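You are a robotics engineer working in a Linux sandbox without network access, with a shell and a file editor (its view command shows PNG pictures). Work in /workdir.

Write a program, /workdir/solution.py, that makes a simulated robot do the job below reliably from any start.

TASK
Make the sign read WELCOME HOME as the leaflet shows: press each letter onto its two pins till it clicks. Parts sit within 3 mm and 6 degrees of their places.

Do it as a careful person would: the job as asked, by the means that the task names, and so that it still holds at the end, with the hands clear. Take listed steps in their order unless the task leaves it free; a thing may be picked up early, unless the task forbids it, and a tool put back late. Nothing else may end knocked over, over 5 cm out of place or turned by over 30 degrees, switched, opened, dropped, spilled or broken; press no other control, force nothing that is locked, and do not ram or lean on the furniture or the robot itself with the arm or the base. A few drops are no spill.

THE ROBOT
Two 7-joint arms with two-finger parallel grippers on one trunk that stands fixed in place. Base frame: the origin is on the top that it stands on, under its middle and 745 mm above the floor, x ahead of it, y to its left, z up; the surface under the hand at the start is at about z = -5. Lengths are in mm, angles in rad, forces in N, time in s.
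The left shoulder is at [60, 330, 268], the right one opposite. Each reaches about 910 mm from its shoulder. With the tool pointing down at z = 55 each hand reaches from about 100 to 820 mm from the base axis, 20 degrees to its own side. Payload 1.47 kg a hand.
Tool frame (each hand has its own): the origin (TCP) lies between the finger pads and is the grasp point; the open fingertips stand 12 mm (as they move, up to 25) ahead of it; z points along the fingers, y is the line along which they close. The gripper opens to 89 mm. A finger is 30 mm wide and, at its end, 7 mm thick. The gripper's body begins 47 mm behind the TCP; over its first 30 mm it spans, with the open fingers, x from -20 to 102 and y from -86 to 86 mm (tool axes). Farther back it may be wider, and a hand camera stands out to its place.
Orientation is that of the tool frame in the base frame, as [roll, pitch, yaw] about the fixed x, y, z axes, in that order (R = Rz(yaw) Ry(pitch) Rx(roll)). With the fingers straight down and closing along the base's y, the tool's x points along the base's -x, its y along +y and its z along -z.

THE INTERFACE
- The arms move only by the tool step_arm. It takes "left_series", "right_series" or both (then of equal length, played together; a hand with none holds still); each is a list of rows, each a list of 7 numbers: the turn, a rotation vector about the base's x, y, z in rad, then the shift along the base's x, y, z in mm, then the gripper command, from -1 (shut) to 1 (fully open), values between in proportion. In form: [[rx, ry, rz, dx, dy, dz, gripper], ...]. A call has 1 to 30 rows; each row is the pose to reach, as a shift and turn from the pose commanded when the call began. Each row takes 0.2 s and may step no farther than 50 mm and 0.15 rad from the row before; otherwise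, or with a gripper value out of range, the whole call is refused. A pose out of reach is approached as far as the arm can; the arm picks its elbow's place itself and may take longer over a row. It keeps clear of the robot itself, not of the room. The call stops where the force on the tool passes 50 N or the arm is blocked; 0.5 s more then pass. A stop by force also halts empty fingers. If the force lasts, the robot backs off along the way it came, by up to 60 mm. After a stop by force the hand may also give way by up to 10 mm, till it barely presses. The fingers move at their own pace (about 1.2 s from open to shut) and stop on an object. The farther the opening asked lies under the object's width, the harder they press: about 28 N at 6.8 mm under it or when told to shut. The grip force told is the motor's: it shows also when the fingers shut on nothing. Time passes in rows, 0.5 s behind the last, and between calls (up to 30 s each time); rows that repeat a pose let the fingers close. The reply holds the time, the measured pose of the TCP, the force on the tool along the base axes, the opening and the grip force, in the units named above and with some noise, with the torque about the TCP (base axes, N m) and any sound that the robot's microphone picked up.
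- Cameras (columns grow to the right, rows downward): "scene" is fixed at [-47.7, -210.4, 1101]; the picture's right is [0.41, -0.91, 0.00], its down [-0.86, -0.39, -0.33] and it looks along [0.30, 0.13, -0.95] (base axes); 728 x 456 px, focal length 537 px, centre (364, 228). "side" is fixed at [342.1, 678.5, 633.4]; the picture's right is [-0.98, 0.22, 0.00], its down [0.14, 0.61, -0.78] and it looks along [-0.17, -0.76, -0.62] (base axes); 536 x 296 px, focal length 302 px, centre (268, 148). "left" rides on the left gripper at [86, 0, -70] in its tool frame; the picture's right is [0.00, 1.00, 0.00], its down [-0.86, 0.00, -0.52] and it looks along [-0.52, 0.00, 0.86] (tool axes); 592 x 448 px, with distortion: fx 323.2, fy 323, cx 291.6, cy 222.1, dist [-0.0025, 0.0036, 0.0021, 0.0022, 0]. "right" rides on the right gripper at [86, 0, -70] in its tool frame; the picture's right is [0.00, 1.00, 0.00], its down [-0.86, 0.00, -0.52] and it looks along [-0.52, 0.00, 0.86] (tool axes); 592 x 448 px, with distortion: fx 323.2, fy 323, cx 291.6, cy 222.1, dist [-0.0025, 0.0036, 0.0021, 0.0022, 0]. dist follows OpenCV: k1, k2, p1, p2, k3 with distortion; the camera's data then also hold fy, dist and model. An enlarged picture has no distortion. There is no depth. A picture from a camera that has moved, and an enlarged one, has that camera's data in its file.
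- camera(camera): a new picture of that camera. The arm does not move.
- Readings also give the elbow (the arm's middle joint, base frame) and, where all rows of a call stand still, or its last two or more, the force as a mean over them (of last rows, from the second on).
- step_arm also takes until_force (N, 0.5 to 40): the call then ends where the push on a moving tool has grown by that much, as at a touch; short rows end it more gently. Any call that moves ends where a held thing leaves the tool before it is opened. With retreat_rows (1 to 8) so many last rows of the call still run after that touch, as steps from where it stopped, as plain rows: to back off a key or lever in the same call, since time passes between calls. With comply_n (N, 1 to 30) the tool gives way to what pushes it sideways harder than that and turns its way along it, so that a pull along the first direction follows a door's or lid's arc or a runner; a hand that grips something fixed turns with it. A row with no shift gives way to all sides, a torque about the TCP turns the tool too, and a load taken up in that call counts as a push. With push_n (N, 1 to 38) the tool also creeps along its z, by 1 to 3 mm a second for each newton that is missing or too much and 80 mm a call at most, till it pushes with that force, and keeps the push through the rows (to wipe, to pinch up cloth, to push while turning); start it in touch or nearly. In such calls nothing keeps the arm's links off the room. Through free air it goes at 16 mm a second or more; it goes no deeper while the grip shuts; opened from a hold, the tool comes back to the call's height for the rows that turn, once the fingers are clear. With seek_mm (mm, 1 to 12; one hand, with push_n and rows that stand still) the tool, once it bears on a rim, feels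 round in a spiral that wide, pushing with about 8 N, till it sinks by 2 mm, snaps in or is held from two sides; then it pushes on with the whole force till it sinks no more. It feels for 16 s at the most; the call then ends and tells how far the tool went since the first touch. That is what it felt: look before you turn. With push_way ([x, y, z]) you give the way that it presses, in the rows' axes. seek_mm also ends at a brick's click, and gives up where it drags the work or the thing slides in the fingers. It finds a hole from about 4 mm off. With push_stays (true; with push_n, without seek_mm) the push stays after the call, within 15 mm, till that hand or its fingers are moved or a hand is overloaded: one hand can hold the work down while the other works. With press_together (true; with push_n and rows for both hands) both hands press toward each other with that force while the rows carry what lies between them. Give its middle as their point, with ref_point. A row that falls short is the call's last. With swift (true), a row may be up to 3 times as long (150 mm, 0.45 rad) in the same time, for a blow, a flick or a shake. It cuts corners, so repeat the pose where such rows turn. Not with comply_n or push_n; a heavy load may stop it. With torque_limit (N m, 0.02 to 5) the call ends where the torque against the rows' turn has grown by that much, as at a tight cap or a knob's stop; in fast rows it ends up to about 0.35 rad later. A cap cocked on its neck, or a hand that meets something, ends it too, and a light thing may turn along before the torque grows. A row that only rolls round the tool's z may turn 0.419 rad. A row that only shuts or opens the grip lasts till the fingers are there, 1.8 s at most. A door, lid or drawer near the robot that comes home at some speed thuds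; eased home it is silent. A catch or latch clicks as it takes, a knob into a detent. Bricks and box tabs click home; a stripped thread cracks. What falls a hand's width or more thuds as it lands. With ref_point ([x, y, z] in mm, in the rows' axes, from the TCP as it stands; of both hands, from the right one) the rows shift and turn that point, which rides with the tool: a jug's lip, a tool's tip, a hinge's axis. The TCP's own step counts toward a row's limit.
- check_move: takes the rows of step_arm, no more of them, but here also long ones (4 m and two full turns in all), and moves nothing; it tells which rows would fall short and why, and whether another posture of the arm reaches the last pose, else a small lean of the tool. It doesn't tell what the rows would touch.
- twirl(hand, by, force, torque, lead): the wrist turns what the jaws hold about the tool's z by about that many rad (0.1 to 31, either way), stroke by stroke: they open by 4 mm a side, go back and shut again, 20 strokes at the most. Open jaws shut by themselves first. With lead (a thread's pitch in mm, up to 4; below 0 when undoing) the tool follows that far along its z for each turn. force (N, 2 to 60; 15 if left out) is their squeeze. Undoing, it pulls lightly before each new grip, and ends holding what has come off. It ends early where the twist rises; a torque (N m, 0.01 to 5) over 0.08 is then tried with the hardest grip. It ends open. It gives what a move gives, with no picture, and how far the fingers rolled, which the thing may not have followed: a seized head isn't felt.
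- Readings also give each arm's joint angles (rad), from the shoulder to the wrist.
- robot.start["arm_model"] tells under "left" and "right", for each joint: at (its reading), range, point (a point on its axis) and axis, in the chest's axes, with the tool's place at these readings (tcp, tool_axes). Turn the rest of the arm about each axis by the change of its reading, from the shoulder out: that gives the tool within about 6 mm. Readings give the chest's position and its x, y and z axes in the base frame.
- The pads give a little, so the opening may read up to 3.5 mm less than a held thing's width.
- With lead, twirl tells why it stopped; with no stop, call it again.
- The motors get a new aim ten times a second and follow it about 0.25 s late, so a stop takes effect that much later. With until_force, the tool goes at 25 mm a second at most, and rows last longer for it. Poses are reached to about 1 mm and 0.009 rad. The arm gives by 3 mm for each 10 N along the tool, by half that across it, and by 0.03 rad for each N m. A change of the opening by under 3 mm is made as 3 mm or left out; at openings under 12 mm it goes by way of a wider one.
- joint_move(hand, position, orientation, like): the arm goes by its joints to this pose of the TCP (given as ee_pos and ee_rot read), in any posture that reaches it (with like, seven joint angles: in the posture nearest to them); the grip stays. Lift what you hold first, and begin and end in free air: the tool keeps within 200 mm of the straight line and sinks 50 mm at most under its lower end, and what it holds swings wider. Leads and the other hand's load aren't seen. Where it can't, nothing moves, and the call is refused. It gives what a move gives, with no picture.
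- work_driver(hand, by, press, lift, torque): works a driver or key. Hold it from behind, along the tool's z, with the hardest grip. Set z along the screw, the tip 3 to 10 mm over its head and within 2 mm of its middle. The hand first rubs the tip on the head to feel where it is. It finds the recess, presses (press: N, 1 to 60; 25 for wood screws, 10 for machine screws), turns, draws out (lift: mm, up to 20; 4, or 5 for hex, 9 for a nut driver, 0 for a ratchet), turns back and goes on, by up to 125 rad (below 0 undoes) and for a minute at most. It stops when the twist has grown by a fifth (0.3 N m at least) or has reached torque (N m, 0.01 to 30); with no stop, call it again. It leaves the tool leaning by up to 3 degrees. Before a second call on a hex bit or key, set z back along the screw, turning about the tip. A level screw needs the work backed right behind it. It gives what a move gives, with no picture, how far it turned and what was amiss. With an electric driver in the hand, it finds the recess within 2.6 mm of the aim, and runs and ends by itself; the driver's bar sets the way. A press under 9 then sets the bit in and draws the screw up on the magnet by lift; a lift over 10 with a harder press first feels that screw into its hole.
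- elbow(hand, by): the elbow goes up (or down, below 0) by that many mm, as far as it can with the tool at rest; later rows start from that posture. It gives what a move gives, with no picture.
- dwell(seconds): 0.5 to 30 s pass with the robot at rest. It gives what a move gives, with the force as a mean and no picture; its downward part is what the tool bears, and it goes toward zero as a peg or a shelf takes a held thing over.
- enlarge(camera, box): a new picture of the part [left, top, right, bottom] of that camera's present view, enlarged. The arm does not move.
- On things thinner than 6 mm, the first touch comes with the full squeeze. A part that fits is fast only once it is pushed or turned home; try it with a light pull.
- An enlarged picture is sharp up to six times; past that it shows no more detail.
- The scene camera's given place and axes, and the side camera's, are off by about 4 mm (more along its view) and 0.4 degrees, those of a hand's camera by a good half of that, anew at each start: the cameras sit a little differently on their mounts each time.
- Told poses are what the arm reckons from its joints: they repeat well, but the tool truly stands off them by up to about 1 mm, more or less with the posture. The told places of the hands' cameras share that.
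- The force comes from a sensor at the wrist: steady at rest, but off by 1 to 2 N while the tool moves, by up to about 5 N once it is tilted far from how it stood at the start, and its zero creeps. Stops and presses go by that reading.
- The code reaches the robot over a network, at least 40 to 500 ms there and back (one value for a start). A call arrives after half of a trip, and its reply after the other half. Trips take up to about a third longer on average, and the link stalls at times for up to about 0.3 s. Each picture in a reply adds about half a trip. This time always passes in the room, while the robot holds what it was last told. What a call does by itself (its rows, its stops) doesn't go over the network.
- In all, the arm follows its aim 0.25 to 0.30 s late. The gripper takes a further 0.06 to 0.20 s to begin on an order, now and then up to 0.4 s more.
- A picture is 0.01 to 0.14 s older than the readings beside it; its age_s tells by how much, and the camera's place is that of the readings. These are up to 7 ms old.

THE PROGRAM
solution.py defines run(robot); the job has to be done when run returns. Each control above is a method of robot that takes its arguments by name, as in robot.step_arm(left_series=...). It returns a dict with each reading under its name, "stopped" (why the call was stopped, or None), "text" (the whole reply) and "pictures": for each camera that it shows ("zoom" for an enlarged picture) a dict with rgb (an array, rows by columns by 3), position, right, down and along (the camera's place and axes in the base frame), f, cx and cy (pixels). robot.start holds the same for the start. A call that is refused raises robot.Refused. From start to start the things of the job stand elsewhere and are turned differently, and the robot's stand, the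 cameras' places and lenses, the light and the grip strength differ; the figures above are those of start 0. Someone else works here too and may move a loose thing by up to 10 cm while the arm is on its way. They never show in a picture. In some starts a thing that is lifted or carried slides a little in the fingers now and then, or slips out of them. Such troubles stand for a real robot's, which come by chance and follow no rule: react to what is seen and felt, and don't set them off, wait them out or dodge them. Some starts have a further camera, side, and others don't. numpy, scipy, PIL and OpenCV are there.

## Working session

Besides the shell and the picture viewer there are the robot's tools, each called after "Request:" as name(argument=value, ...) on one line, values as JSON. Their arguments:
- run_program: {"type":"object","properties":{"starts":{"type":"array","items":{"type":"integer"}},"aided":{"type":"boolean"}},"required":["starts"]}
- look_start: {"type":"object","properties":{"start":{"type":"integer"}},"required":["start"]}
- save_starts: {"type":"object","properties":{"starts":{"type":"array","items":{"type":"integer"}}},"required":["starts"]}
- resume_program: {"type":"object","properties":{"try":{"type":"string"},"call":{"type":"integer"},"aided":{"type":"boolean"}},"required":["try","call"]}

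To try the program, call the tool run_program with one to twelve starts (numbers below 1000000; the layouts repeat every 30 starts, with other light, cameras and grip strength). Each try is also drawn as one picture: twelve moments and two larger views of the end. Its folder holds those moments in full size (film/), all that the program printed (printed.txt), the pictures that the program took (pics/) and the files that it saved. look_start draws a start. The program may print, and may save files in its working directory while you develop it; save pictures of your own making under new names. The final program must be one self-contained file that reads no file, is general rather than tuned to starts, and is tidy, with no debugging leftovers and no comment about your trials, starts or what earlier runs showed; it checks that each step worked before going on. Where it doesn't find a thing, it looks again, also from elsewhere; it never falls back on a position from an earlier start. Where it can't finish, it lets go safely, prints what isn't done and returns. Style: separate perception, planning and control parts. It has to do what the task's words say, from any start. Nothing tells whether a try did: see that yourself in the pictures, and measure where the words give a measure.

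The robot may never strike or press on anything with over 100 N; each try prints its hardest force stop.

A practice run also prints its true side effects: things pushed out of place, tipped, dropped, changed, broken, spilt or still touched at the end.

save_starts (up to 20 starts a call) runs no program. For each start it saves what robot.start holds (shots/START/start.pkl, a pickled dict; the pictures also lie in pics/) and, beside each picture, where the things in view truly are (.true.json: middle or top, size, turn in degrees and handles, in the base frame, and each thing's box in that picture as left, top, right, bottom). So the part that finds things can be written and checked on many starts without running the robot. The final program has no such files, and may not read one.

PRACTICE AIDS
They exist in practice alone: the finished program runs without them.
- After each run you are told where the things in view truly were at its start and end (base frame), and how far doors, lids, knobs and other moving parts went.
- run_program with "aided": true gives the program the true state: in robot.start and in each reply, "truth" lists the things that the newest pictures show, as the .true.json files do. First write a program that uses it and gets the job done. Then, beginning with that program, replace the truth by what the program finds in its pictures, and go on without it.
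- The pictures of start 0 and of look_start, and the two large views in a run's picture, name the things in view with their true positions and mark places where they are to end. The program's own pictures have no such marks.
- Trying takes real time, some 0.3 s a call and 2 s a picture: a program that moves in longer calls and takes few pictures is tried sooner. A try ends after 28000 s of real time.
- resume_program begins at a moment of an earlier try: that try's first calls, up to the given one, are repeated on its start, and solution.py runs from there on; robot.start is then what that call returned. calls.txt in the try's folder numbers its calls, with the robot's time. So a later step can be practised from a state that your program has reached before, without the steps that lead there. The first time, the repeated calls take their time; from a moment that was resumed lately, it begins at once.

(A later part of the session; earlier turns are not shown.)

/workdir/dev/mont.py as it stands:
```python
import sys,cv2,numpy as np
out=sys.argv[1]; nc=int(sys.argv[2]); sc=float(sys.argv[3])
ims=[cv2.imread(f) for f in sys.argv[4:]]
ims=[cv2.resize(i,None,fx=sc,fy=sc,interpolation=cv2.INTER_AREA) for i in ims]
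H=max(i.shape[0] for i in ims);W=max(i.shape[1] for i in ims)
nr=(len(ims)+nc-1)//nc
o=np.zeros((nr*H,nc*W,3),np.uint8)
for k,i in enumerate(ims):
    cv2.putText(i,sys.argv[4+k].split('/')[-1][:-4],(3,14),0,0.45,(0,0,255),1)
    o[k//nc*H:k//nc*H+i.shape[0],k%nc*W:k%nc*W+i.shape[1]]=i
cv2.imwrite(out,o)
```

```bash
cd /workdir && cat src/50_task.py | grep -v '#DBG'
```

```text
# ======================================================================================
# Task
# ======================================================================================

class Job:
    TOUCH_FORCE, PIN_FORCE, PRESS_FORCE = 5.0, 4.0, 38.0
    STEPS, ROUNDS = 24, 2

    def __init__(self, robot):
        self.arms = Arms(robot)
        self.eyes = Eyes(robot, self.arms)
        self.world = self.eyes.world
        self.planner = Planner(self.world, {hand: self.arms.joints(hand) for hand in HANDS})
        self.trails = {hand: collections.deque(maxlen=24) for hand in HANDS}
        self.clicked = set()

    # Getting about

    def move(self, hand, goal):
        """Takes an arm to a posture, planning anew where a leg is refused or ends off the route."""
        arms = self.arms
        riding = hand_spheres(arms.opening(hand))
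        laden = arms.load is not None and arms.load.hand == hand
        if laden:
            riding = np.r_[riding, arms.load.shape.spheres(inverse(arms.load.tool))]
        for care in range(5):
            if unlikeness(arms.joints(hand), goal).item() < 8:
                return
            room = Room(hand, self.world, arms.joints(OTHER[hand]))
            route = Router(room, riding, arms.joints(hand), goal, laden, care, self.trails[hand]).route()
            if not route:
                break
            if all(self.reach(hand, stop) for stop in route):
                return
        if route or strain(goal[None]) > strain(arms.joints(hand)[None]):
            self.world.refused[hand].append(goal)
        raise Trouble("the arm finds no way to a posture")

    def reach(self, hand, joints):
        self.trails[hand].appendleft(self.arms.joints(hand))
        try:
            self.arms.go_by_joints(hand, joints)
        except Refusal:
            return False
        return unlikeness(self.arms.joints(hand), joints).item() < 60

    def park(self, hand):
        if unlikeness(self.arms.joints(hand), self.planner.parking[hand]).item() > 40:
            self.move(hand, self.planner.parking[hand])

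    def go_to(self, stance):
        self.park(OTHER[stance.hand])
        self.move(stance.hand, stance.joints)

    def rise(self, hand):
        """Takes a hand that is down among the things back to where it travels; straight up, over the board."""
        tool = self.arms.tool(hand)
        lack = self.world.table[2, 3] + self.planner.CARRY_HEIGHT + 20 - tool[2, 3]
        if lack > 8:
            self.arms.glide(hand, shift(z=lack + 5) @ tool if self.world.on_board(tool) else tool @ shift(z=-lack - 5))

    # Looking

    def look_from(self, stances):
        """Takes a hand's camera to the first of the stances that it can get to; returns its picture."""
        for stance in stances[:3]:
            with contextlib.suppress(Trouble):
                self.go_to(stance)
                self.arms.set_fingers(stance.hand, FULL_OPENING)
                self.planner.lookouts.append(stance.poses[0] @ CAMERA_MOUNT)
                return self.eyes.view(stance.hand)
        return self.eyes.view("scene")

    def look_at(self, spot):
        points = spot + at_height(np.r_[circle(30, 6), circle(80, 6)])
        return self.look_from(self.planner.viewpoints(spot, points, np.ones(len(points)), 225))

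    def survey_board(self, ways_round=(0.0,)):
        pins = apply(self.world.board, self.world.free_pins())
        for stance in self.planner.viewpoints(pins.mean(0), pins, np.ones(len(pins)), 270)[:6]:
            self.go_to(stance)
            if self.eyes.locate_board(stance.hand, ways_round):
                return True
        return False

    def find_board_anew(self, ways_round=(0.0,)):
        if self.arms.load:
            self.lay_down()
        for hand in HANDS:
            self.park(hand)
        self.eyes.spot_board()
        if not self.survey_board(ways_round):
            raise Trouble("the board's pins are not to be seen")

    def search(self, shape):
        """Looks for a letter: where the table is unseen, then from above with the arms aside, then everywhere."""
        world = self.world
        if world.loose_of(shape) or self.scan_table(shape, world.board[:3, 3], 14):
            return
        for hand in HANDS:
            self.park(hand)
        world.unseen[:] = True
        world.note_tumble(shape)
        if self.turns_up(shape, self.eyes.view("scene"), []):
            return
        for _ in range(2):
            if self.scan_table(shape, world.board[:3, 3], 16):
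                return
            world.unseen[:] = True
        raise Impasse("no such letter is to be seen")

    def scan_table(self, shape, first, looks):
        """Looks over unseen parts of the table, from a first spot outward, till one more letter of a shape shows."""
        world, left, checked = self.world, self.world.unseen.copy(), []
        for _ in range(looks):
            cells = world.cells[left & world.unseen]
            if not len(cells):
                break
            weights = np.exp(-np.linalg.norm(cells - first, axis=1) / 200)
            target = cells[(np.exp(-(spatial.distance.cdist(cells, cells) / 100) ** 2) @ weights).argmax()]
            if self.turns_up(shape, self.look_from(self.planner.viewpoints(target, cells, weights, 300)), checked):
                return True
            left &= np.linalg.norm(world.cells - target, axis=1) > 45
        return False

    def turns_up(self, shape, view, checked):
        """Whether one more letter of a shape shows in a picture, or on a closer look at what is unclear in it."""
        world, known = self.world, len(self.world.loose_of(shape))
        world.take_in(view)
        for spot in world.unexplained(view, world.loose)[:4 * (shape in world.tumbled)]:
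            if len(world.loose_of(shape)) <= known and all(np.linalg.norm(spot - other) > 50 for other in checked):
                checked.append(spot)
                world.take_in(self.look_at(spot))
        return len(world.loose_of(shape)) > known

    def find_fallen(self, shape, place):
        """Looks for a letter that has fallen from a place."""
        world = self.world
        spot = at_height(place[:2], world.table[2, 3] + LETTER_THICKNESS)
        world.note_tumble(shape)
        if not self.turns_up(shape, self.look_at(spot), []):
            unseen = world.unseen.copy()
            world.doubt(spot, 280)
            if self.scan_table(shape, spot, 8):
                world.unseen &= unseen

    def measure_load(self, least_support=0.75):
        """Sees how the letter lies in the fingers now; returns the picture."""
        arms, load = self.arms, self.arms.load
        view = self.eyes.close_up(load.hand)
        tool = arms.tool(load.hand)
        pose, support = find_held_letter(view, load.shape, tool, arms.opening(load.hand), arms.load_pose())
        if support < least_support:
            raise Trouble("it does not show in the fingers")
        arms.load = replace(load, tool=inverse(pose) @ tool)
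        return view

    # Handling letters

    def pick(self, slot):
        world, plan = self.world, None
        for _ in range(8):
            self.search(slot.shape)
            plan = self.planner.pick(slot)
            if not plan:
                for letter in world.loose_of(slot.shape):
                    letter.detail = 0.0
                    world.take_in(self.look_at(letter.pose[:3, 3]))
                plan = self.planner.pick(slot)
            if not plan and world.loose_of(slot.shape):
                self.dislodge(world.loose_of(slot.shape))
            try:
                if plan and self.approach(*plan):
                    return
            except Trouble:
                if not self.arms.load:
                    self.planner.shun(plan[1])
                raise
        raise Trouble("it does not stay where it was seen") if plan else Impasse("it does not come out of its corner")

    def dislodge(self, letters):
        """Draws one of these letters, round which the fingers cannot get, toward the open."""
        arms = self.arms
        for letter in letters:
            stance = self.planner.drag_stance(letter)
            if stance:
                _, start, end, above_end = stance.poses
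                arms.set_fingers(stance.hand, arms.SHUT)
                self.go_to(stance)
                arms.glide(stance.hand, shift(z=10) @ start)
                if arms.feel_toward(stance.hand, shift(z=-10) @ start, 3.0, 1.0) > 2.0:
                    arms.drag(stance.hand, (end - start)[:3, 3])
                arms.glide(stance.hand, above_end)
                self.world.loose.remove(letter)
                return self.find_fallen(letter.shape, end[:3, 3])
        raise Impasse("the fingers cannot get round it")

    def approach(self, letter, hold, stance):
        """Goes over a letter, and grasps it if it still lies about as it did; tells whether so."""
        arms, world, planner = self.arms, self.world, self.planner
        if arms.asked[hold.hand] > hold.wide:
            arms.set_fingers(hold.hand, hold.wide)
        self.go_to(stance)
        arms.set_fingers(hold.hand, hold.wide)
        planned = letter.pose
        for seen, pose in self.eyes.look(hold.hand).items():
            if seen.shape is letter.shape and apart(pose, planned) < 20:
                seen.pose = as_it_stood(pose, planned) if lie_of(pose) == lie_of(planned) == ON_EDGE else pose
                stance = angle_between(seen.pose, planned) < 0.2 and planner.table_stance(
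                    planner.room(hold.hand, seen), hold, seen.pose, hold.wide, arms.joints(hold.hand))
                if stance:
                    self.grasp(seen, hold, stance)
                elif apart(seen.pose, planned) < 3:
                    planner.shun(hold)
                return bool(stance)
        if letter in world.loose:
            world.loose.remove(letter)
            world.doubt(planned[:3, 3], 60)
            raise Trouble("it does not show from over it")
        return False

    def grasp(self, letter, hold, stance):
        arms, hand = self.arms, hold.hand
        above, halfway, down = stance.poses
        arms.glide(hand, halfway, 1.5)
        if arms.feel_toward(hand, down, self.TOUCH_FORCE, 4.0) < 4.0:
            arms.set_fingers(hand, arms.SHUT)
            if abs(arms.opening(hand) - hold.grip.width) < 3.5:
                arms.load = hold
                self.world.loose.remove(letter)
            else:
                arms.set_fingers(hand, hold.wide)
        arms.glide(hand, above)
        if not arms.load:
            raise Trouble("the fingers did not get hold of it")

    def let_go(self):
        load, self.arms.load = self.arms.load, None
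        self.arms.set_fingers(load.hand, load.loose)

    def set_down(self):
        """Lowers the held letter onto whatever is under it."""
        arms, load = self.arms, self.arms.load
        height = middle_of(arms.load_pose())[2] - self.world.table[2, 3]
        arms.feel_toward(load.hand, shift(z=-height) @ arms.tool(load.hand), 3.0)
        self.world.loose.append(Letter(load.shape, arms.load_pose()))
        self.world.note_tumble(load.shape)
        self.let_go()
        self.rise(load.hand)

    def lay_down(self, slot=None):
        """Lays the held letter on the table; with a slot, so that it can be taken in a hold that suits it."""
        arms, hand, shape = self.arms, self.arms.load.hand, self.arms.load.shape
        spot, stance = self.planner.lay_down(arms.load, arms.tool(hand)[:3, 3], slot)
        self.go_to(stance)
        if arms.load.grip is not BY_THE_FACES:
            with contextlib.suppress(Trouble):
                self.measure_load()
        tool = spot @ arms.load.touchdown @ arms.load.tool
        arms.glide(hand, shift(z=30) @ tool)
        if arms.feel_toward(hand, shift(z=-4) @ tool, 3.0) > 15:
            self.world.doubt(spot[:3, 3], 70)
            raise Trouble("something lies where it was to go")
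        self.world.loose.append(Letter(shape, spot @ arms.load.rest, detail=1.0))
        self.let_go()
        arms.glide(hand, arms.tool(hand) @ shift(z=-25))
        arms.glide(hand, stance.poses[0])

    def mount(self, slot, stance):
        """Lines the held letter up with its pins, slides it onto them and lets go."""
        arms, hand = self.arms, stance.hand
        self.go_to(stance)
        seat = self.eyes.locate_seat(self.measure_load(), slot)
        if seat is None:
            self.find_board_anew()
            raise Trouble("its pins were not where they had been")
        seat = slot.shape.nearest_fit(seat, arms.load_pose())
        tool = seat @ arms.load.tool
        arms.glide(hand, shift(z=self.planner.ENTRY_HEIGHT) @ tool, 0.8)
        arms.sounds = ""
        self.slide_on(hand, shift(z=1.0) @ tool)
        if not arms.clicked():
            self.measure_load(0.6)
            pose = arms.load_pose()
            if apart(pose, seat) > 3.5 or (pose - seat)[2, 3] > 5.0 or angle_between(pose, seat) > 0.1:
                raise Trouble("it did not slide onto its pins")
        self.world.filled.append(slot)
        self.let_go()
        self.rise(hand)

    def slide_on(self, hand, tool):
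        """Lowers the tool to a pose, working the held letter over the pins' tips where it catches on them."""
        arms = self.arms
        for ease in (arms.wiggle, arms.wiggle, arms.seek):
            arms.feel_toward(hand, tool, self.PIN_FORCE, 2.0)
            if (arms.tool(hand) - tool)[2, 3] < 3.0:
                return
            ease(hand)

    def press(self, slot, hand):
        """Presses on a letter that sits on its pins till it clicks."""
        arms = self.arms
        for stance in (self.planner.press_stances(slot, hand) * 3)[:3]:
            if arms.clicked():
                break
            arms.set_fingers(stance.hand, arms.SHUT)
            self.go_to(stance)
            arms.glide(stance.hand, shift(z=10) @ stance.poses[1], 1.2)
            arms.feel_toward(stance.hand, shift(z=-24) @ stance.poses[1], self.PRESS_FORCE, 1.0)
            arms.glide(stance.hand, stance.poses[0])
        if arms.clicked():
            self.clicked.add(slot)
        elif slot.shape.reversible and slot.shape in self.world.tumbled:
            self.world.filled.remove(slot)
            self.world.loose.append(Letter(slot.shape, self.world.seat(slot) @ slot.shape.look_alikes[-1], detail=1.0))
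            raise Trouble("it does not click, so it may have landed face down")

    # The leaflet's steps

    def advance(self, slot, regrip):
        """Takes the next step toward having a slot's letter clicked onto its pins."""
        arms, planner = self.arms, self.planner
        if slot not in self.world.filled:
            if not arms.load:
                self.pick(slot)
            stance = None if regrip else planner.board_stance(planner.room(arms.load.hand), arms.load, slot)
            if not stance or stance.cost > min(planner.mounting_costs(slot).values()) + planner.REGRIP_COST:
                self.lay_down(slot)
                return False
            self.mount(slot, stance)
        self.press(slot, min(HANDS, key=lambda hand: apart(arms.tool(hand), self.world.seat(slot))))
        return True

    def recover(self):
        """Gets the hands clear after a trouble, and looks for a letter that has slipped out."""
        arms, lost = self.arms, None
        if arms.load_is_lost():
            lost, place, arms.load = arms.load, arms.load_pose()[:3, 3], None
        for hand in HANDS:
            self.rise(hand)
        if lost:
            self.find_fallen(lost.shape, place)

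    def fill(self, slot):
        misses, self.arms.sounds = 0, ""
        for _ in range(self.STEPS):
            try:
                self.recover()
                misses = misses if self.arms.load else 0
                if self.advance(slot, regrip=misses >= 3):
                    return
            except Trouble as trouble:
                print(f"Trouble with {slot.name}: {trouble}.")
                misses += 1
                if isinstance(trouble, Impasse):
                    return
                if self.arms.load and not self.arms.load_is_lost():
                    self.planner.shun(self.arms.load)

    def put_away(self):
        """Lays down what is still held, in the end right where it is, and takes both hands clear."""
        for release in 3 * [self.lay_down] + 2 * [self.set_down]:
            with contextlib.suppress(Trouble):
                self.recover()
                if self.arms.load:
                    release()
                for hand in HANDS:
                    self.park(hand)
                return

    def inspect(self):
        """Looks the sign over; returns the slots whose letters do not show in their places."""
        world = self.world
        doubtful = list(world.filled)
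        for distance in (260, 200, 160, 230):
            if doubtful:
                spots = np.array([world.seat(slot)[:3, 3] for slot in doubtful])
                view = self.look_from(self.planner.viewpoints(spots.mean(0), spots, np.ones(len(spots)), distance))
                doubtful = [slot for slot in doubtful if not self.eyes.shows_mounted(view, slot)]
        return doubtful

    def begin(self):
        either_way = (0.0, np.pi)
        if not self.survey_board(either_way):
            self.find_board_anew(either_way)
        self.eyes.locate_leaflet()

    def to_do(self):
        return [slot for slot in SLOTS if slot not in self.clicked]

    def work(self):
        for _ in range(self.ROUNDS):
            for slot in self.to_do():
                self.fill(slot)
                if self.arms.load:
                    self.put_away()
                if self.arms.load:
                    raise Trouble("a letter could not be laid down")
            doubtful = self.inspect()
            self.world.filled = [slot for slot in self.world.filled if slot in self.clicked or slot not in doubtful]
            if not self.to_do():
                break
        if self.to_do():
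            raise Trouble("no further try is left")
        if doubtful:
            raise Trouble(f"the camera does not show in place: {names_of(doubtful)}")


def names_of(slots):
    return ", ".join(slot.name for slot in slots)


def run(robot):
    try:
        job = Job(robot)
    except Trouble as trouble:
        print(f"No letter is put on: {trouble}.")
        return
    try:
        job.begin()
        job.work()
        print("The sign reads WELCOME HOME.")
    except Trouble as trouble:
        if job.to_do():
            print(f"Not clicked on: {names_of(job.to_do())}; {trouble}.")
        else:
            print(f"Every letter has clicked, but {trouble}.")
    job.put_away()
```

```bash
cd /workdir && P=runs/030_start610/pics; python3 dev/mont.py dev/m.png 3 0.8 $P/077_zoom.png $P/084_right.png $P/088_right.png $P/096_right.png $P/110_left.png $P/119_left.png $P/132_right.png $P/141_zoom.png $P/147_zoom.png
```

```text
(no output)
```

View /workdir/dev/m.png

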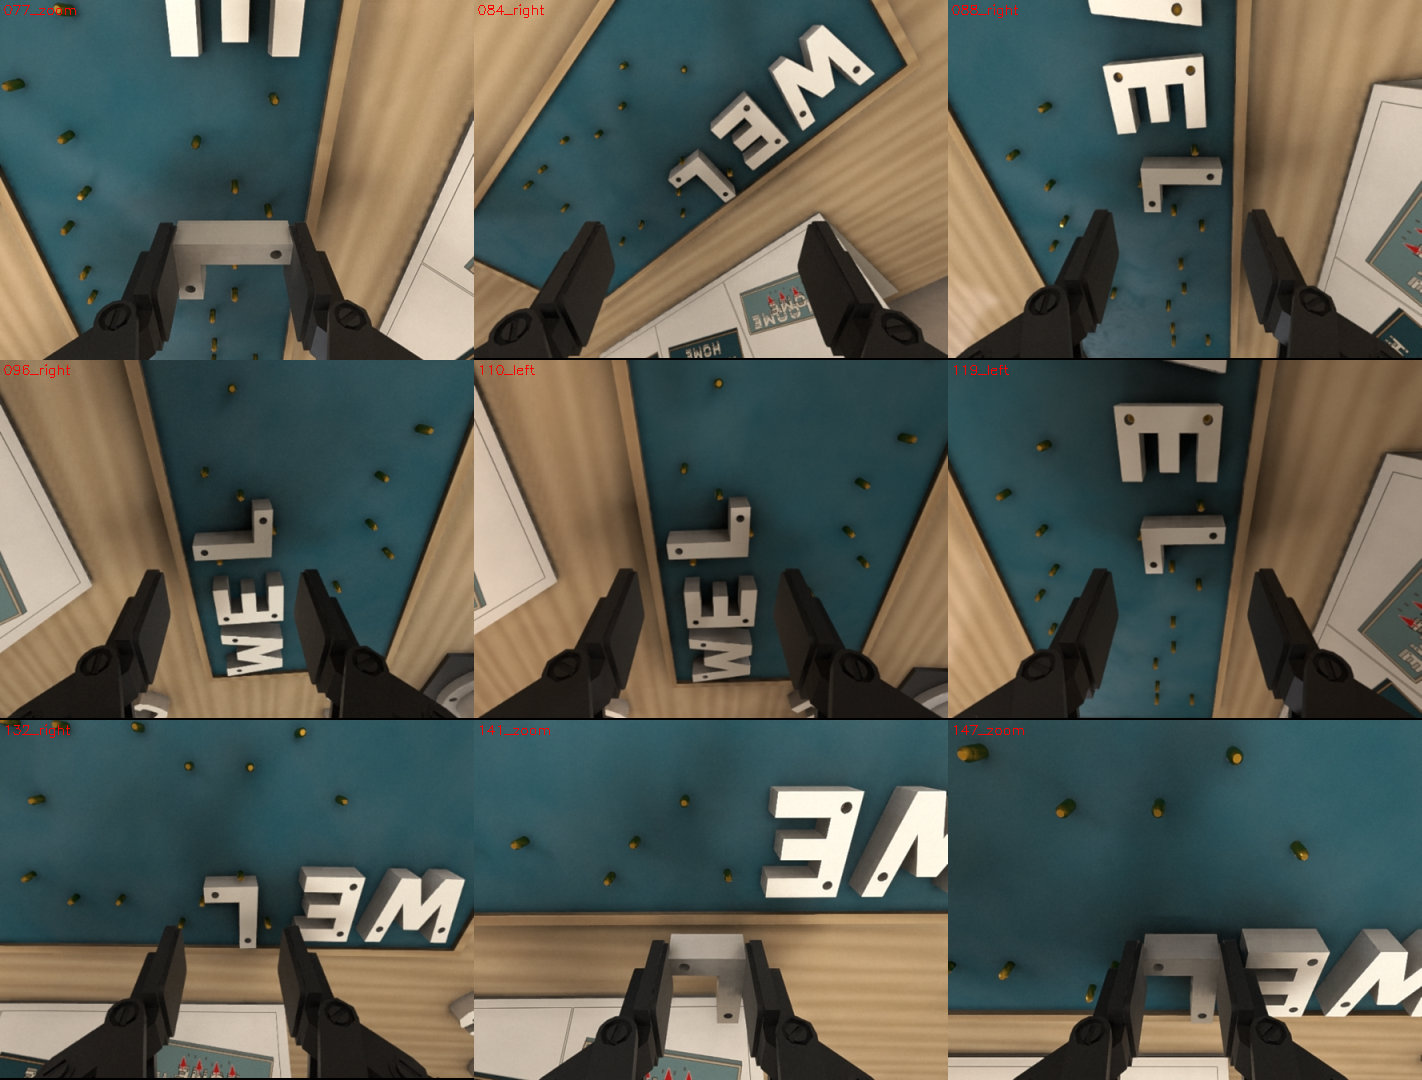

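```bash
cd /workdir && ls runs/030_start455/pics | grep png | tr '\n' ' '; echo; sed -n 200,262p runs/030_start455/calls.txt | tr '\n' ';'; echo; grep -n "class Room" -A95 src/30_plan.py | grep -v '#DBG'
```

```text
000_left.png 000_right.png 000_scene.png 000_side.png 007_right.png 011_right.png 022_zoom.png 031_zoom.png 049_left.png 058_zoom.png 063_zoom.png 079_right.png 091_zoom.png 098_zoom.png 112_left.png 121_zoom.png 128_zoom.png 143_right.png 151_right.png 158_left.png 167_zoom.png 172_zoom.png 183_left.png 193_zoom.png 200_zoom.png 214_right.png 221_zoom.png 226_zoom.png 237_right.png 245_zoom.png 257_left.png 261_left.png 268_zoom.png 272_zoom.png 286_right.png 293_zoom.png 297_zoom.png 321_right.png 351_zoom.png 358_zoom.png 371_left.png 378_zoom.png 382_zoom.png 396_right.png 
200 449.2 s step_arm;201 453.2 s joint_move;202 454.6 s dwell;203 454.9 s enlarge;204 457.3 s step_arm;205 459.7 s step_arm;206 460.6 s step_arm;207 462.0 s dwell;208 463.2 s step_arm;209 466.5 s joint_move;210 469.4 s joint_move;211 472.6 s joint_move;212 474.9 s joint_move;213 478.0 s step_arm;214 478.4 s camera;215 499.5 s step_arm;216 504.1 s joint_move;217 504.4 s camera;218 508.5 s step_arm;219 510.8 s step_arm;220 512.5 s step_arm;221 514.3 s step_arm;222 520.0 s joint_move;223 521.3 s dwell;224 521.7 s enlarge;225 523.8 s step_arm;226 526.9 s step_arm;227 528.2 s dwell;228 528.6 s enlarge;229 530.7 s step_arm;230 532.2 s step_arm;231 534.2 s step_arm;232 538.9 s joint_move;233 540.1 s step_arm;234 546.2 s step_arm;235 547.6 s step_arm;236 552.9 s joint_move;237 555.2 s joint_move;238 557.6 s joint_move;239 559.5 s step_arm;240 559.8 s camera;241 561.8 s step_arm;242 564.1 s step_arm;243 566.1 s step_arm;244 567.8 s step_arm;245 572.0 s joint_move;246 573.3 s dwell;247 573.6 s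 enlarge;248 575.7 s step_arm;249 578.8 s step_arm;250 580.1 s dwell;251 580.6 s enlarge;252 582.5 s step_arm;253 583.8 s step_arm;254 585.8 s step_arm;255 588.5 s joint_move;256 589.8 s step_arm;257 595.2 s step_arm;258 596.8 s step_arm;259 600.0 s joint_move;260 601.3 s joint_move;261 602.5 s joint_move;262 603.8 s joint_move;
75:class Room:
76-    """The free space of one arm while the other one stands still."""
77-
78-    SELF_MARGIN, SHOULDER_MARGIN, MAST_MARGIN, ARM_MARGIN, WALL_MARGIN = 6.0, 26.0, 4.0, 20.0, 25.0
79-    LINK_MARGIN, FINGER_MARGIN, LEAFLET_MARGIN = 8.0, 1.0, 5.0
80-    HEADROOM = 96.0
81-
82-    def __init__(self, hand, world, other_joints, without=()):
83-        self.hand, self.level = hand, world.table[2, 3]
84-        self.to_table, self.to_leaflet = inverse(world.table), inverse(world.leaflet)
85-        self.robot = np.r_[MAST_SPHERES + (0, 0, 0, self.MAST_MARGIN),
86-                           standing_spheres(OTHER[hand], other_joints) + (0, 0, 0, self.ARM_MARGIN)]
87-        self.feet = np.r_[OWN_FOOT, OTHER_FOOT] * (*MIRROR[hand], 1)
88-        self.refused = np.reshape(world.refused[hand], (-1, 7))
89-        self.leaflet = world.leaflet_body()
90-        self.walls = np.concatenate(world.walls())
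91-        self.low_things = world.low_things(without)
92-        self.pin_tops = apply(world.board, world.free_pins() + (0, 0, PIN_HEIGHT - 2.5))
93-
94-    def clearance(self, joints, riding):
95-        """For each posture, the room to spare round the arm, and that round the fingertips and their load."""
96-        centres, radii = arm_spheres(self.hand, joints, riding)
97-
98-        def links(first, beyond=None):
99-            part = slice(LINK_STARTS[first], beyond and LINK_STARTS[beyond])
100-            return centres[:, part], radii[part]
101-
102-        arm, tips = self.space_round(*links(2))
103-        to_itself = np.minimum(gaps(*links(5), *links(0, 3)), gaps(*links(7), *links(3, 6))) - self.SELF_MARGIN
104-        to_shoulder = gaps(*links(7), *links(1, 2)) - self.SHOULDER_MARGIN
105-        to_refused = unlikeness(joints, self.refused).min(1, initial=np.inf) - 40
106-        return np.min([arm, to_itself, to_shoulder, to_refused, self.space_to_feet(*links(6))], 0), tips
107-
108-    def space_to_feet(self, centres, radii):
109-        return gaps(centres, radii, self.feet[:, :3], self.feet[:, 3])
110-
111-    def space_round(self, centres, radii):
112-        """For each set of spheres, the room to spare round the thick ones, and that round the slim ones."""
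113-        ground = centres[..., 2] - self.level
114-        low = ground - radii < 80
115-        points = centres[low]
116-        to_pins = np.maximum(points[:, None] - self.pin_tops, (-np.inf, -np.inf, 0))
117-        ground[low] = np.min([ground[low], np.linalg.norm(to_pins, axis=2).min(1, initial=99.0) - 2.5]
118-                             + [distance_to(thing, points) for thing in self.low_things], 0)
119-        ground, slim = ground - radii, radii < 10
120-        spare = [gaps(centres, radii, self.robot[:, :3], self.robot[:, 3]),
121-                 (distance_to(self.leaflet, centres) - radii - np.where(slim, 0.3, 1) * self.LEAFLET_MARGIN).min(1),
122-                 ((centres @ self.walls[:, :3].T - self.walls[:, 3]).min(2) - radii).min(1) - self.WALL_MARGIN,
123-                 ground[:, ~slim].min(1) - self.LINK_MARGIN]
124-        return np.min(spare, 0), ground[:, slim].min(1) - self.FINGER_MARGIN
125-
126-    def straying(self, joints):
127-        """For each posture, by how much a load is too high, too near the table's edge and too near the leaflet."""
128-        places = tool_poses(self.hand, joints)[:, :3, 3]
129-        on_table, by_leaflet = np.abs(apply(self.to_table, places)), np.abs(apply(self.to_leaflet, places))
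130-        return np.c_[on_table[:, 2] - self.HEADROOM, (on_table[:, :2] + 70 - TABLE_HALF).max(1),
131-                     (LEAFLET_HALF - by_leaflet[:, :2] + 40).min(1)]
132-
133-    def takes_hand(self, poses, riding):
134-        """Whether there is room for the hand alone in all of the poses."""
135-        spheres = np.array([apply(pose, riding[:, :3]) for pose in poses]), riding[:, 3]
136-        return self.space_to_feet(*spheres).min() > 0 and np.min(self.space_round(*spheres)) > 0
137-
138-    def stance(self, poses, opening, near=None):
139-        """The best way to take the tool along a short run of poses, or None.
140-
141-        With `near`, the arm has to begin in about that posture.
142-        """
143-        riding = hand_spheres(opening)
144-        if not self.takes_hand(poses, riding):
145-            return None
146-        chain = [postures(self.hand, poses[0])]
147-        if near is not None:
148-            jumps = unlikeness(near, chain[0])[0]
149-            chain[0] = chain[0][jumps == jumps.min(initial=120.0)]
150-        else:
151-            chain[0] = chain[0][strain(chain[0]).argsort()]
152-            chain[0] = chain[0][np.sort(np.unique((chain[0] / 0.3).round(), axis=0, return_index=True)[1])]
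153-        for pose in poses[1:]:
154-            options = postures(self.hand, pose) if len(chain[0]) else []
155-            if not len(options):
156-                return None
157-            jumps = spatial.distance.cdist(chain[-1], options)
158-            upright = np.abs(chain[-1][:, 1:2]) < 0.2
159-            jumps = np.minimum(jumps, np.where(upright, unlikeness(chain[-1], options) / 200, 9))
160-            chain = [part[jumps.min(1) < (0.6 if near is None else 0.8)] for part in chain + [options[jumps.argmin(1)]]]
161-        costs = np.max([strain(part) for part in chain], 0)
162-        order, best = costs.argsort(), None
163-        for batch in np.split(order, range(1, len(order), 12)):
164-            if not len(batch) or best and best.cost < costs[batch[0]] + 0.1:
165-                break
166-            joints = np.concatenate([part[batch] for part in chain])
167-            arm, tips = (spare.reshape(len(chain), -1).min(0) for spare in self.clearance(joints, riding))
168-            totals = np.where(np.minimum(arm, tips) > 0, costs[batch] + 6 * np.maximum(1 - arm / 20, 0) ** 2, np.inf)
169-            if totals.min() < (best.cost if best else np.inf):
170-                best = Stance(self.hand, poses, chain[0][batch[totals.argmin()]], float(totals.min()))
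```

```bash
cd /workdir && grep -n "class Planner" -A215 src/30_plan.py | grep -v '#DBG' | cut -d- -f2-; grep -n "def low_things" -A22 src/24_world.py; grep -n "def hand_spheres" -A28 src/11_arm.py; grep -n "def set_fingers" -A28 src/40_control.py
```

```text
422:class Planner:
    """Chooses letters, holds, stances and places to look from. The idle arm is taken to be parked."""

    CARRY_HEIGHT, ENTRY_HEIGHT = 52.0, 23.0
    REGRIP_COST = 4.0

    def __init__(self, world, joints):
        self.world = world
        self.penalties, self.lookouts = collections.Counter(), []
        self.parking = {hand: self.parking_posture(Room(hand, world, joints[OTHER[hand]])) for hand in HANDS}

    def room(self, hand, *without):
        return Room(hand, self.world, self.parking[OTHER[hand]], without)

    @staticmethod
    def parking_posture(room):
        stances = []
        for outward in (1.2, 0.9, 0.6, 0.3, 0.0, -0.3, -0.6):
            pose = shift(*SHOULDER[:2], 0, -outward) @ shift(250, 0, 300) @ FINGERS_DOWN
            stance = room.stance([mirror_pose(room.hand, pose)], FULL_OPENING)
            if stance:
                stances.append((stance.cost - outward / 2, stance.joints))
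        if not stances:
            raise Trouble("no room to park an arm")
        return cheapest_first(stances)[0]

    def shun(self, hold):
        self.penalties[hold.family] += 2.5

    def table_stance(self, room, hold, pose, opening, near=None):
        """For taking a letter that lies in a pose, or for laying it down there."""
        tool = pose @ hold.tool
        poses = [tool @ shift(z=-share * self.CARRY_HEIGHT) for share in (1, 0.5, 0)]
        poses[0][2, 3] = tool[2, 3] + self.CARRY_HEIGHT
        return room.stance(poses, opening, near) if tool[2, 2] < -0.3 else None

    def hover_pose(self, tool, hold, slot):
        """From here the camera sees the slot's pins just ahead of the letter in the fingers."""
        def slopes(points):
            rays = points - CAMERA_MOUNT[:3, 3]
            return rays[:, 0] / rays[:, 2]

        raised = shift(z=self.CARRY_HEIGHT - BOARD_THICKNESS) @ tool
        eye, tips = (raised @ CAMERA_MOUNT)[:3, 3], apply(self.world.board, slot.pins + (0, 0, PIN_HEIGHT))
        edge = slopes(apply(inverse(hold.tool), at_height(hold.shape.outline, -LETTER_THICKNESS))).max()
        for slope in np.arange(-0.3, -0.05, 0.02):
            ray = raised[:3, :3] @ (slope, 0, 1)
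            hover = shift(*(tips.mean(0) - eye - ray * (tips[0, 2] - eye[2]) / ray[2])) @ raised
            if slopes(apply(inverse(hover), tips)).min() > edge + 0.08:
                break
        return hover

    def board_stance(self, room, hold, slot):
        """For putting a held letter on its pins."""
        if hold.tool[2, 2] > -0.95 or not hold.grip.firm:
            return None
        tools = [self.world.seat(slot) @ fit @ hold.tool for fit in slot.shape.fits]
        runs = [[self.hover_pose(tool, hold, slot), shift(z=self.ENTRY_HEIGHT) @ tool, shift(z=3) @ tool]
                for tool in tools]
        stances = [room.stance(poses, hold.loose) for poses in runs]
        return min(filter(None, stances), key=lambda stance: stance.cost, default=None)

    def press_stances(self, slot, hand):
        """For pressing on a mounted letter with shut fingers, the best first."""
        options = []
        for lean, room in itertools.product((0.0, 0.25, -0.25), [self.room(side, slot) for side in HANDS]):
            if lean and len(options) > 2:
                break
            for tool, margin in pressing_tools(slot.shape, lean):
                stance = room.stance([shift(z=height) @ self.world.seat(slot) @ tool for height in (36, 2)], 0.0)
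                if stance:
                    options.append((stance.cost + 2 * (room.hand != hand) - min(margin, 3) / 2, stance))
        return cheapest_first(options)

    def mounting_costs(self, slot):
        """What it takes to put the slot's letter on in each hold, leaving out those not worth it."""
        rooms, costs = {hand: self.room(hand, *self.world.loose_of(slot.shape)) for hand in HANDS}, {}
        for hold in holds_for(slot.shape, FACE_UP):
            if 0.5 * hold.cost < min(costs.values(), default=np.inf) + 0.4 * self.REGRIP_COST:
                stance = self.board_stance(rooms[hold.hand], hold, slot)
                if stance:
                    costs[hold] = stance.cost + 0.5 * hold.cost + self.penalties[hold.family]
        if not costs:
            raise Impasse("its pins are out of reach")
        return costs

    def pick(self, slot):
        """The cheapest (letter, hold, stance) that gets a letter on its way to a slot, or None.

        A letter that lies askew comes before all others.
        """
        world, mounting = self.world, self.mounting_costs(slot)
        least, best = min(mounting.values()), None
        for letter in world.loose_of(slot.shape):
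            rooms = {hand: self.room(hand, letter) for hand in HANDS}
            distance = apart(letter.pose, world.seat(slot)) / 500 if world.lies_ready(letter.pose) else -50
            on_pins = world.on_board(letter.pose) and tilt_of(letter.pose) < 0.1
            costs = {hold: distance + hold.cost + self.penalties[hold.family] + 40 * on_pins * tilt_of(hold.tool)
                     + min(mounting.get(hold, np.inf) - least, self.REGRIP_COST)
                     for lie in (FACE_UP, ON_EDGE, FACE_DOWN) if abs(letter.pose[2, 2] - lie) < 0.7
                     for hold in holds_for(slot.shape, lie)}
            for hold in sorted(costs, key=costs.get):
                if best and best[0] < costs[hold]:
                    break
                stance = self.table_stance(rooms[hold.hand], hold, letter.pose, hold.wide)
                if stance and (not best or costs[hold] + stance.cost < best[0]):
                    best = (costs[hold] + stance.cost, letter, hold, stance)
        return best and best[1:]

    def drag_stance(self, letter):
        """For drawing a letter out of a tight spot with shut fingertips on its top, or None."""
        rim, normals = letter.shape.rims(2.0, holes=False)
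        wood, middle = apply(letter.pose @ MIDDLE, rim - 4 * normals), middle_of(letter.pose)
        x, y, _ = wood[(np.linalg.norm((wood - middle)[:, :2], axis=1) - 3 * wood[:, 2]).argmin()]
        top, ways = shift(x, y, apply(letter.pose, letter.shape.corners)[:, 2].max()), at_height(circle(45.0))
        merits = (np.minimum(self.world.space_at(middle + ways, [letter]), 45) - ways @ letter.pose[:3, 2] / 6
                  + np.minimum(spatial.distance.cdist(middle + ways, FEET).min(1), 250) / 2)
        rooms, options = [self.room(hand, letter) for hand in HANDS], []
        for k, lean, yaw in itertools.product(np.argsort(-merits)[:3], (0.0, 0.3, -0.3, 0.6, -0.6, -0.9), HEADINGS):
            tool = edge_down_tool(top @ shift(yaw=yaw), lean)
            poses = [shift(z=30) @ tool, tool, shift(*ways[k]) @ tool, shift(*ways[k, :2], 30) @ tool]
            for stance in filter(None, (room.stance(poses, 0.0) for room in rooms)):
                options.append((stance.cost + 5 * abs(lean) - merits[k] / 5, stance))
        return next(iter(cheapest_first(options)), None)

    def free_spots(self, hands, near):
        """Bare spots of the table, those first that lie near a place and the board, and within easy reach."""
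        world = self.world
        spots = at_height(world.cells[~world.unseen, :2], world.table[2, 3])
        space = world.space_at(spots)
        costs = spatial.distance.cdist(spots, [world.board[:3, 3], near]) @ (1 / 400, 1 / 300)
        to_mast, ahead = np.linalg.norm(spots, axis=1), spots[:, 0]
        costs += np.maximum([(70 - space) / 20, (150 - to_mast) / 25, (60 - ahead) / 60], 0).sum(0)
        for hand in hands:
            reach = np.linalg.norm((spots - SHOULDER * MIRROR[hand])[:, :2], axis=1)
            costs += np.maximum(np.abs(reach - 420) - 150, 0) / 25
        chosen = []
        for k in costs.argsort():
            if space[k] > 44 and all(np.linalg.norm(spots[k] - spot) > 50 for spot in chosen):
                chosen.append(spots[k])
        return chosen[:16]

    def next_holds(self, hold, slot):
        """The best holds, with their costs, in which a letter laid down from this hold can go on to a slot."""
        lie = lie_of(hold.rest)
        costs = self.mounting_costs(slot) if lie == FACE_UP else {
            taker: 0.3 * taker.cost + (hold.rest @ taker.tool)[2, 2] for taker in holds_for(hold.shape, lie)}
        takers = sorted((taker for taker in costs if taker.play > 10), key=costs.get)[:4]
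        return {taker: 3 * (costs[taker] - costs[takers[0]]) for taker in takers}

    def lay_down(self, hold, near, slot=None):
        """(spot, stance) for laying a held letter on the table, so that it can go on to a slot from there."""
        takers = self.next_holds(hold, slot) if slot else {}
        rooms, best = {hand: self.room(hand) for hand in HANDS}, (np.inf, None, None)
        for rank, place in enumerate(self.free_spots({hold.hand} | {taker.hand for taker in list(takers)[:1]}, near)):
            if best[0] < 0.6 + 0.3 * rank:
                break
            for yaw in HEADINGS:
                spot = shift(*place, yaw)
                stance = self.table_stance(rooms[hold.hand], hold, spot @ hold.touchdown, hold.loose)
                if stance and stance.cost < best[0]:
                    nexts = {taker: self.table_stance(rooms[taker.hand], taker, spot @ hold.rest, taker.wide)
                             for taker in takers}
                    costs = [found.cost + takers[taker] for taker, found in nexts.items() if found]
                    best = min(best, (stance.cost + min(costs, default=30.0 * bool(takers)), spot, stance),
                               key=lambda option: option[0])
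        if best[1] is None:
            raise Trouble("no bare spot to lay it on")
        return best[1:]

    def viewpoints(self, target, points, weights, distance):
        """Stances from which a hand's camera looks at a target; fresh ones that show most of the points come first."""
        options = []
        for room, (yaw, slant) in itertools.product(map(self.room, HANDS), grid(HEADINGS, (0.15, 0.5))):
            aside = shift(np.sin(slant) * distance, 0, np.cos(slant) * distance)
            eye = shift(*target, yaw + yaw_of(self.world.board)) @ aside
            stance = room.stance([eye @ FINGERS_DOWN @ shift(*-CAMERA_MOUNT[:3, 3])], FULL_OPENING)
            share = weights @ room.sees(stance.joints, points) / weights.sum() if stance else 0.0
            if share > 0:
                staleness = sum(apart(eye, earlier) < 70 for earlier in self.lookouts)
                options.append((0.06 * stance.cost + 0.1 * slant - share * 0.85 ** staleness, stance))
        return cheapest_first(options)


40:    def low_things(self, without=()):
41-        """The solids that stand on the table: plates, the board with its border, and letters."""
42-        half_x, half_y = BOARD_HALF
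43-        rim = BORDER_WIDTH / 2
44-        things = [box(shift(*(SHOULDER * MIRROR[hand])[:2], -PLATE_HALF[2]), PLATE_HALF) for hand in HANDS]
45-        things.append(box(self.board @ shift(z=-BOARD_THICKNESS), (half_x, half_y, BOARD_THICKNESS)))
46-        for side in (-1, 1):
47-            things.append(box(self.board @ shift(x=side * (half_x - rim)), (rim, half_y, BORDER_HEIGHT)))
48-            things.append(box(self.board @ shift(y=side * (half_y - rim)), (half_x, rim, BORDER_HEIGHT)))
49-        things += [slot.shape.body(self.seat(slot)) for slot in self.filled if slot not in without]
50-        return things + [letter.shape.body(letter.pose) for letter in self.loose if letter not in without]
51-
52-    def space_at(self, spots, without=()):
53-        """How far each spot is from the nearest thing, or from the table's edge."""
54-        to_edge = (TABLE_HALF - np.abs(apply(inverse(self.table), spots)[:, :2])).min(1)
55-        things = self.low_things(without) + [self.leaflet_body()]
56-        return np.min([to_edge] + [distance_to(thing, spots) for thing in things], 0)
57-
58-    def on_board(self, pose):
59-        return (np.abs((inverse(self.board) @ pose)[:2, 3]) < BOARD_HALF).all()
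60-
61-    def lies_ready(self, pose):
62-        """Whether a letter in this pose lies face up on the bare table."""
52:def hand_spheres(opening):
53-    """Spheres that wrap the gripper and its camera, in the tool's frame."""
54-    tip, pad = finger_reach(opening), opening / 2
55-    half = [(x, pad + 3.6, tip - back, 3.9) for x in (-12, -6, 0, 6, 12) for back in (3.9, 12)]
56-    half += [(x, pad + 10.5, tip - back, 3.9) for x in (-4.5, 4.5) for back in (12.6, 18)]
57-    half += [(x, pad + 6, tip - back, 8) for x in (-8, 8) for back in (24, 35)]
58-    half += [(0, pad + 13, tip - 50, 18), (0, pad + 25, tip - 72, 18), (0, 28, -70, 24), (0, 18, -102, 36),
59-             (0, 40, -165, 14), (-44, 8, -122, 17), (-44, 8, -100, 17)]
60-    middle = [(0, 0, -70, 24), (0, 0, -135, 39), (0, 0, -160, 39),
61-              (92, 0, -83, 22), (66, 0, -100, 13), (48, 0, -112, 13)]
62-    return np.concatenate([half, np.array(half) * (1, -1, 1, 1), middle])
63-
64-
65-def link_frames(joints):
66-    """Axes and shifts that carry each part of the right arm from zero to the given postures."""
67-    axes = np.broadcast_to(np.eye(3), (len(joints), 3, 3))
68-    frames = [(axes, np.broadcast_to(SHOULDER, (len(joints), 3)))]
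69-    for k, point in enumerate(JOINT_POINTS):
70-        axes, place = frames[-1]
71-        turned = axes @ (rot_y if k % 2 else rot_z)(joints[:, k])
72-        frames.append((turned, place + (axes - turned) @ point))
73-    return frames
74-
75-
76-def mirror_pose(hand, pose):
77-    sign = np.r_[MIRROR[hand], 1.0]
78-    return pose * sign * sign[:, None]
79-
80-
64:    def set_fingers(self, hand, opening):
65-        if abs(opening - self.asked[hand]) > 1.0:
66-            self.asked[hand] = opening
67-            self.step(hand, np.zeros(6), 1)
68-
69-    def way_to(self, hand, pose):
70-        now = self.tool(hand)
71-        return np.r_[turn_between(now, pose), pose[:3, 3] - now[:3, 3]]
72-
73-    def head_for(self, hand, pose, stride, **options):
74-        way = self.way_to(hand, pose)
75-        count = np.ceil(max(np.linalg.norm(way[:3]) / 0.1, np.linalg.norm(way[3:]) / stride, 1))
76-        return self.step(hand, way, int(min(count, 30)), **options)
77-
78-    def expect_free(self, stopped):
79-        """Checks the outcome of a move that was to touch nothing."""
80-        if stopped and "left the tool" in stopped:
81-            self.rest()
82-        elif stopped:
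83-            raise Trouble(stopped)
84-
85-    def glide(self, hand, pose, within=3.0):
86-        """Takes the tool straight to a pose nearby, through free air."""
87-        for _ in range(4):
88-            if np.linalg.norm(self.way_to(hand, pose) * (30, 30, 90, 1, 1, 0.3)) < within:
89-                return
90-            self.expect_free(self.head_for(hand, pose, 15.0))
91-        if np.linalg.norm(self.way_to(hand, pose)[3:]) > 3.0:
92-            raise Trouble("the arm falls short of a pose")
```

```bash
cd /workdir && P=runs/030_start455/pics; python3 dev/mont.py dev/m.png 3 0.75 $P/143_right.png $P/151_right.png $P/158_left.png $P/237_right.png $P/245_zoom.png $P/257_left.png $P/261_left.png $P/268_zoom.png $P/272_zoom.png
```

```text
(no output)
```

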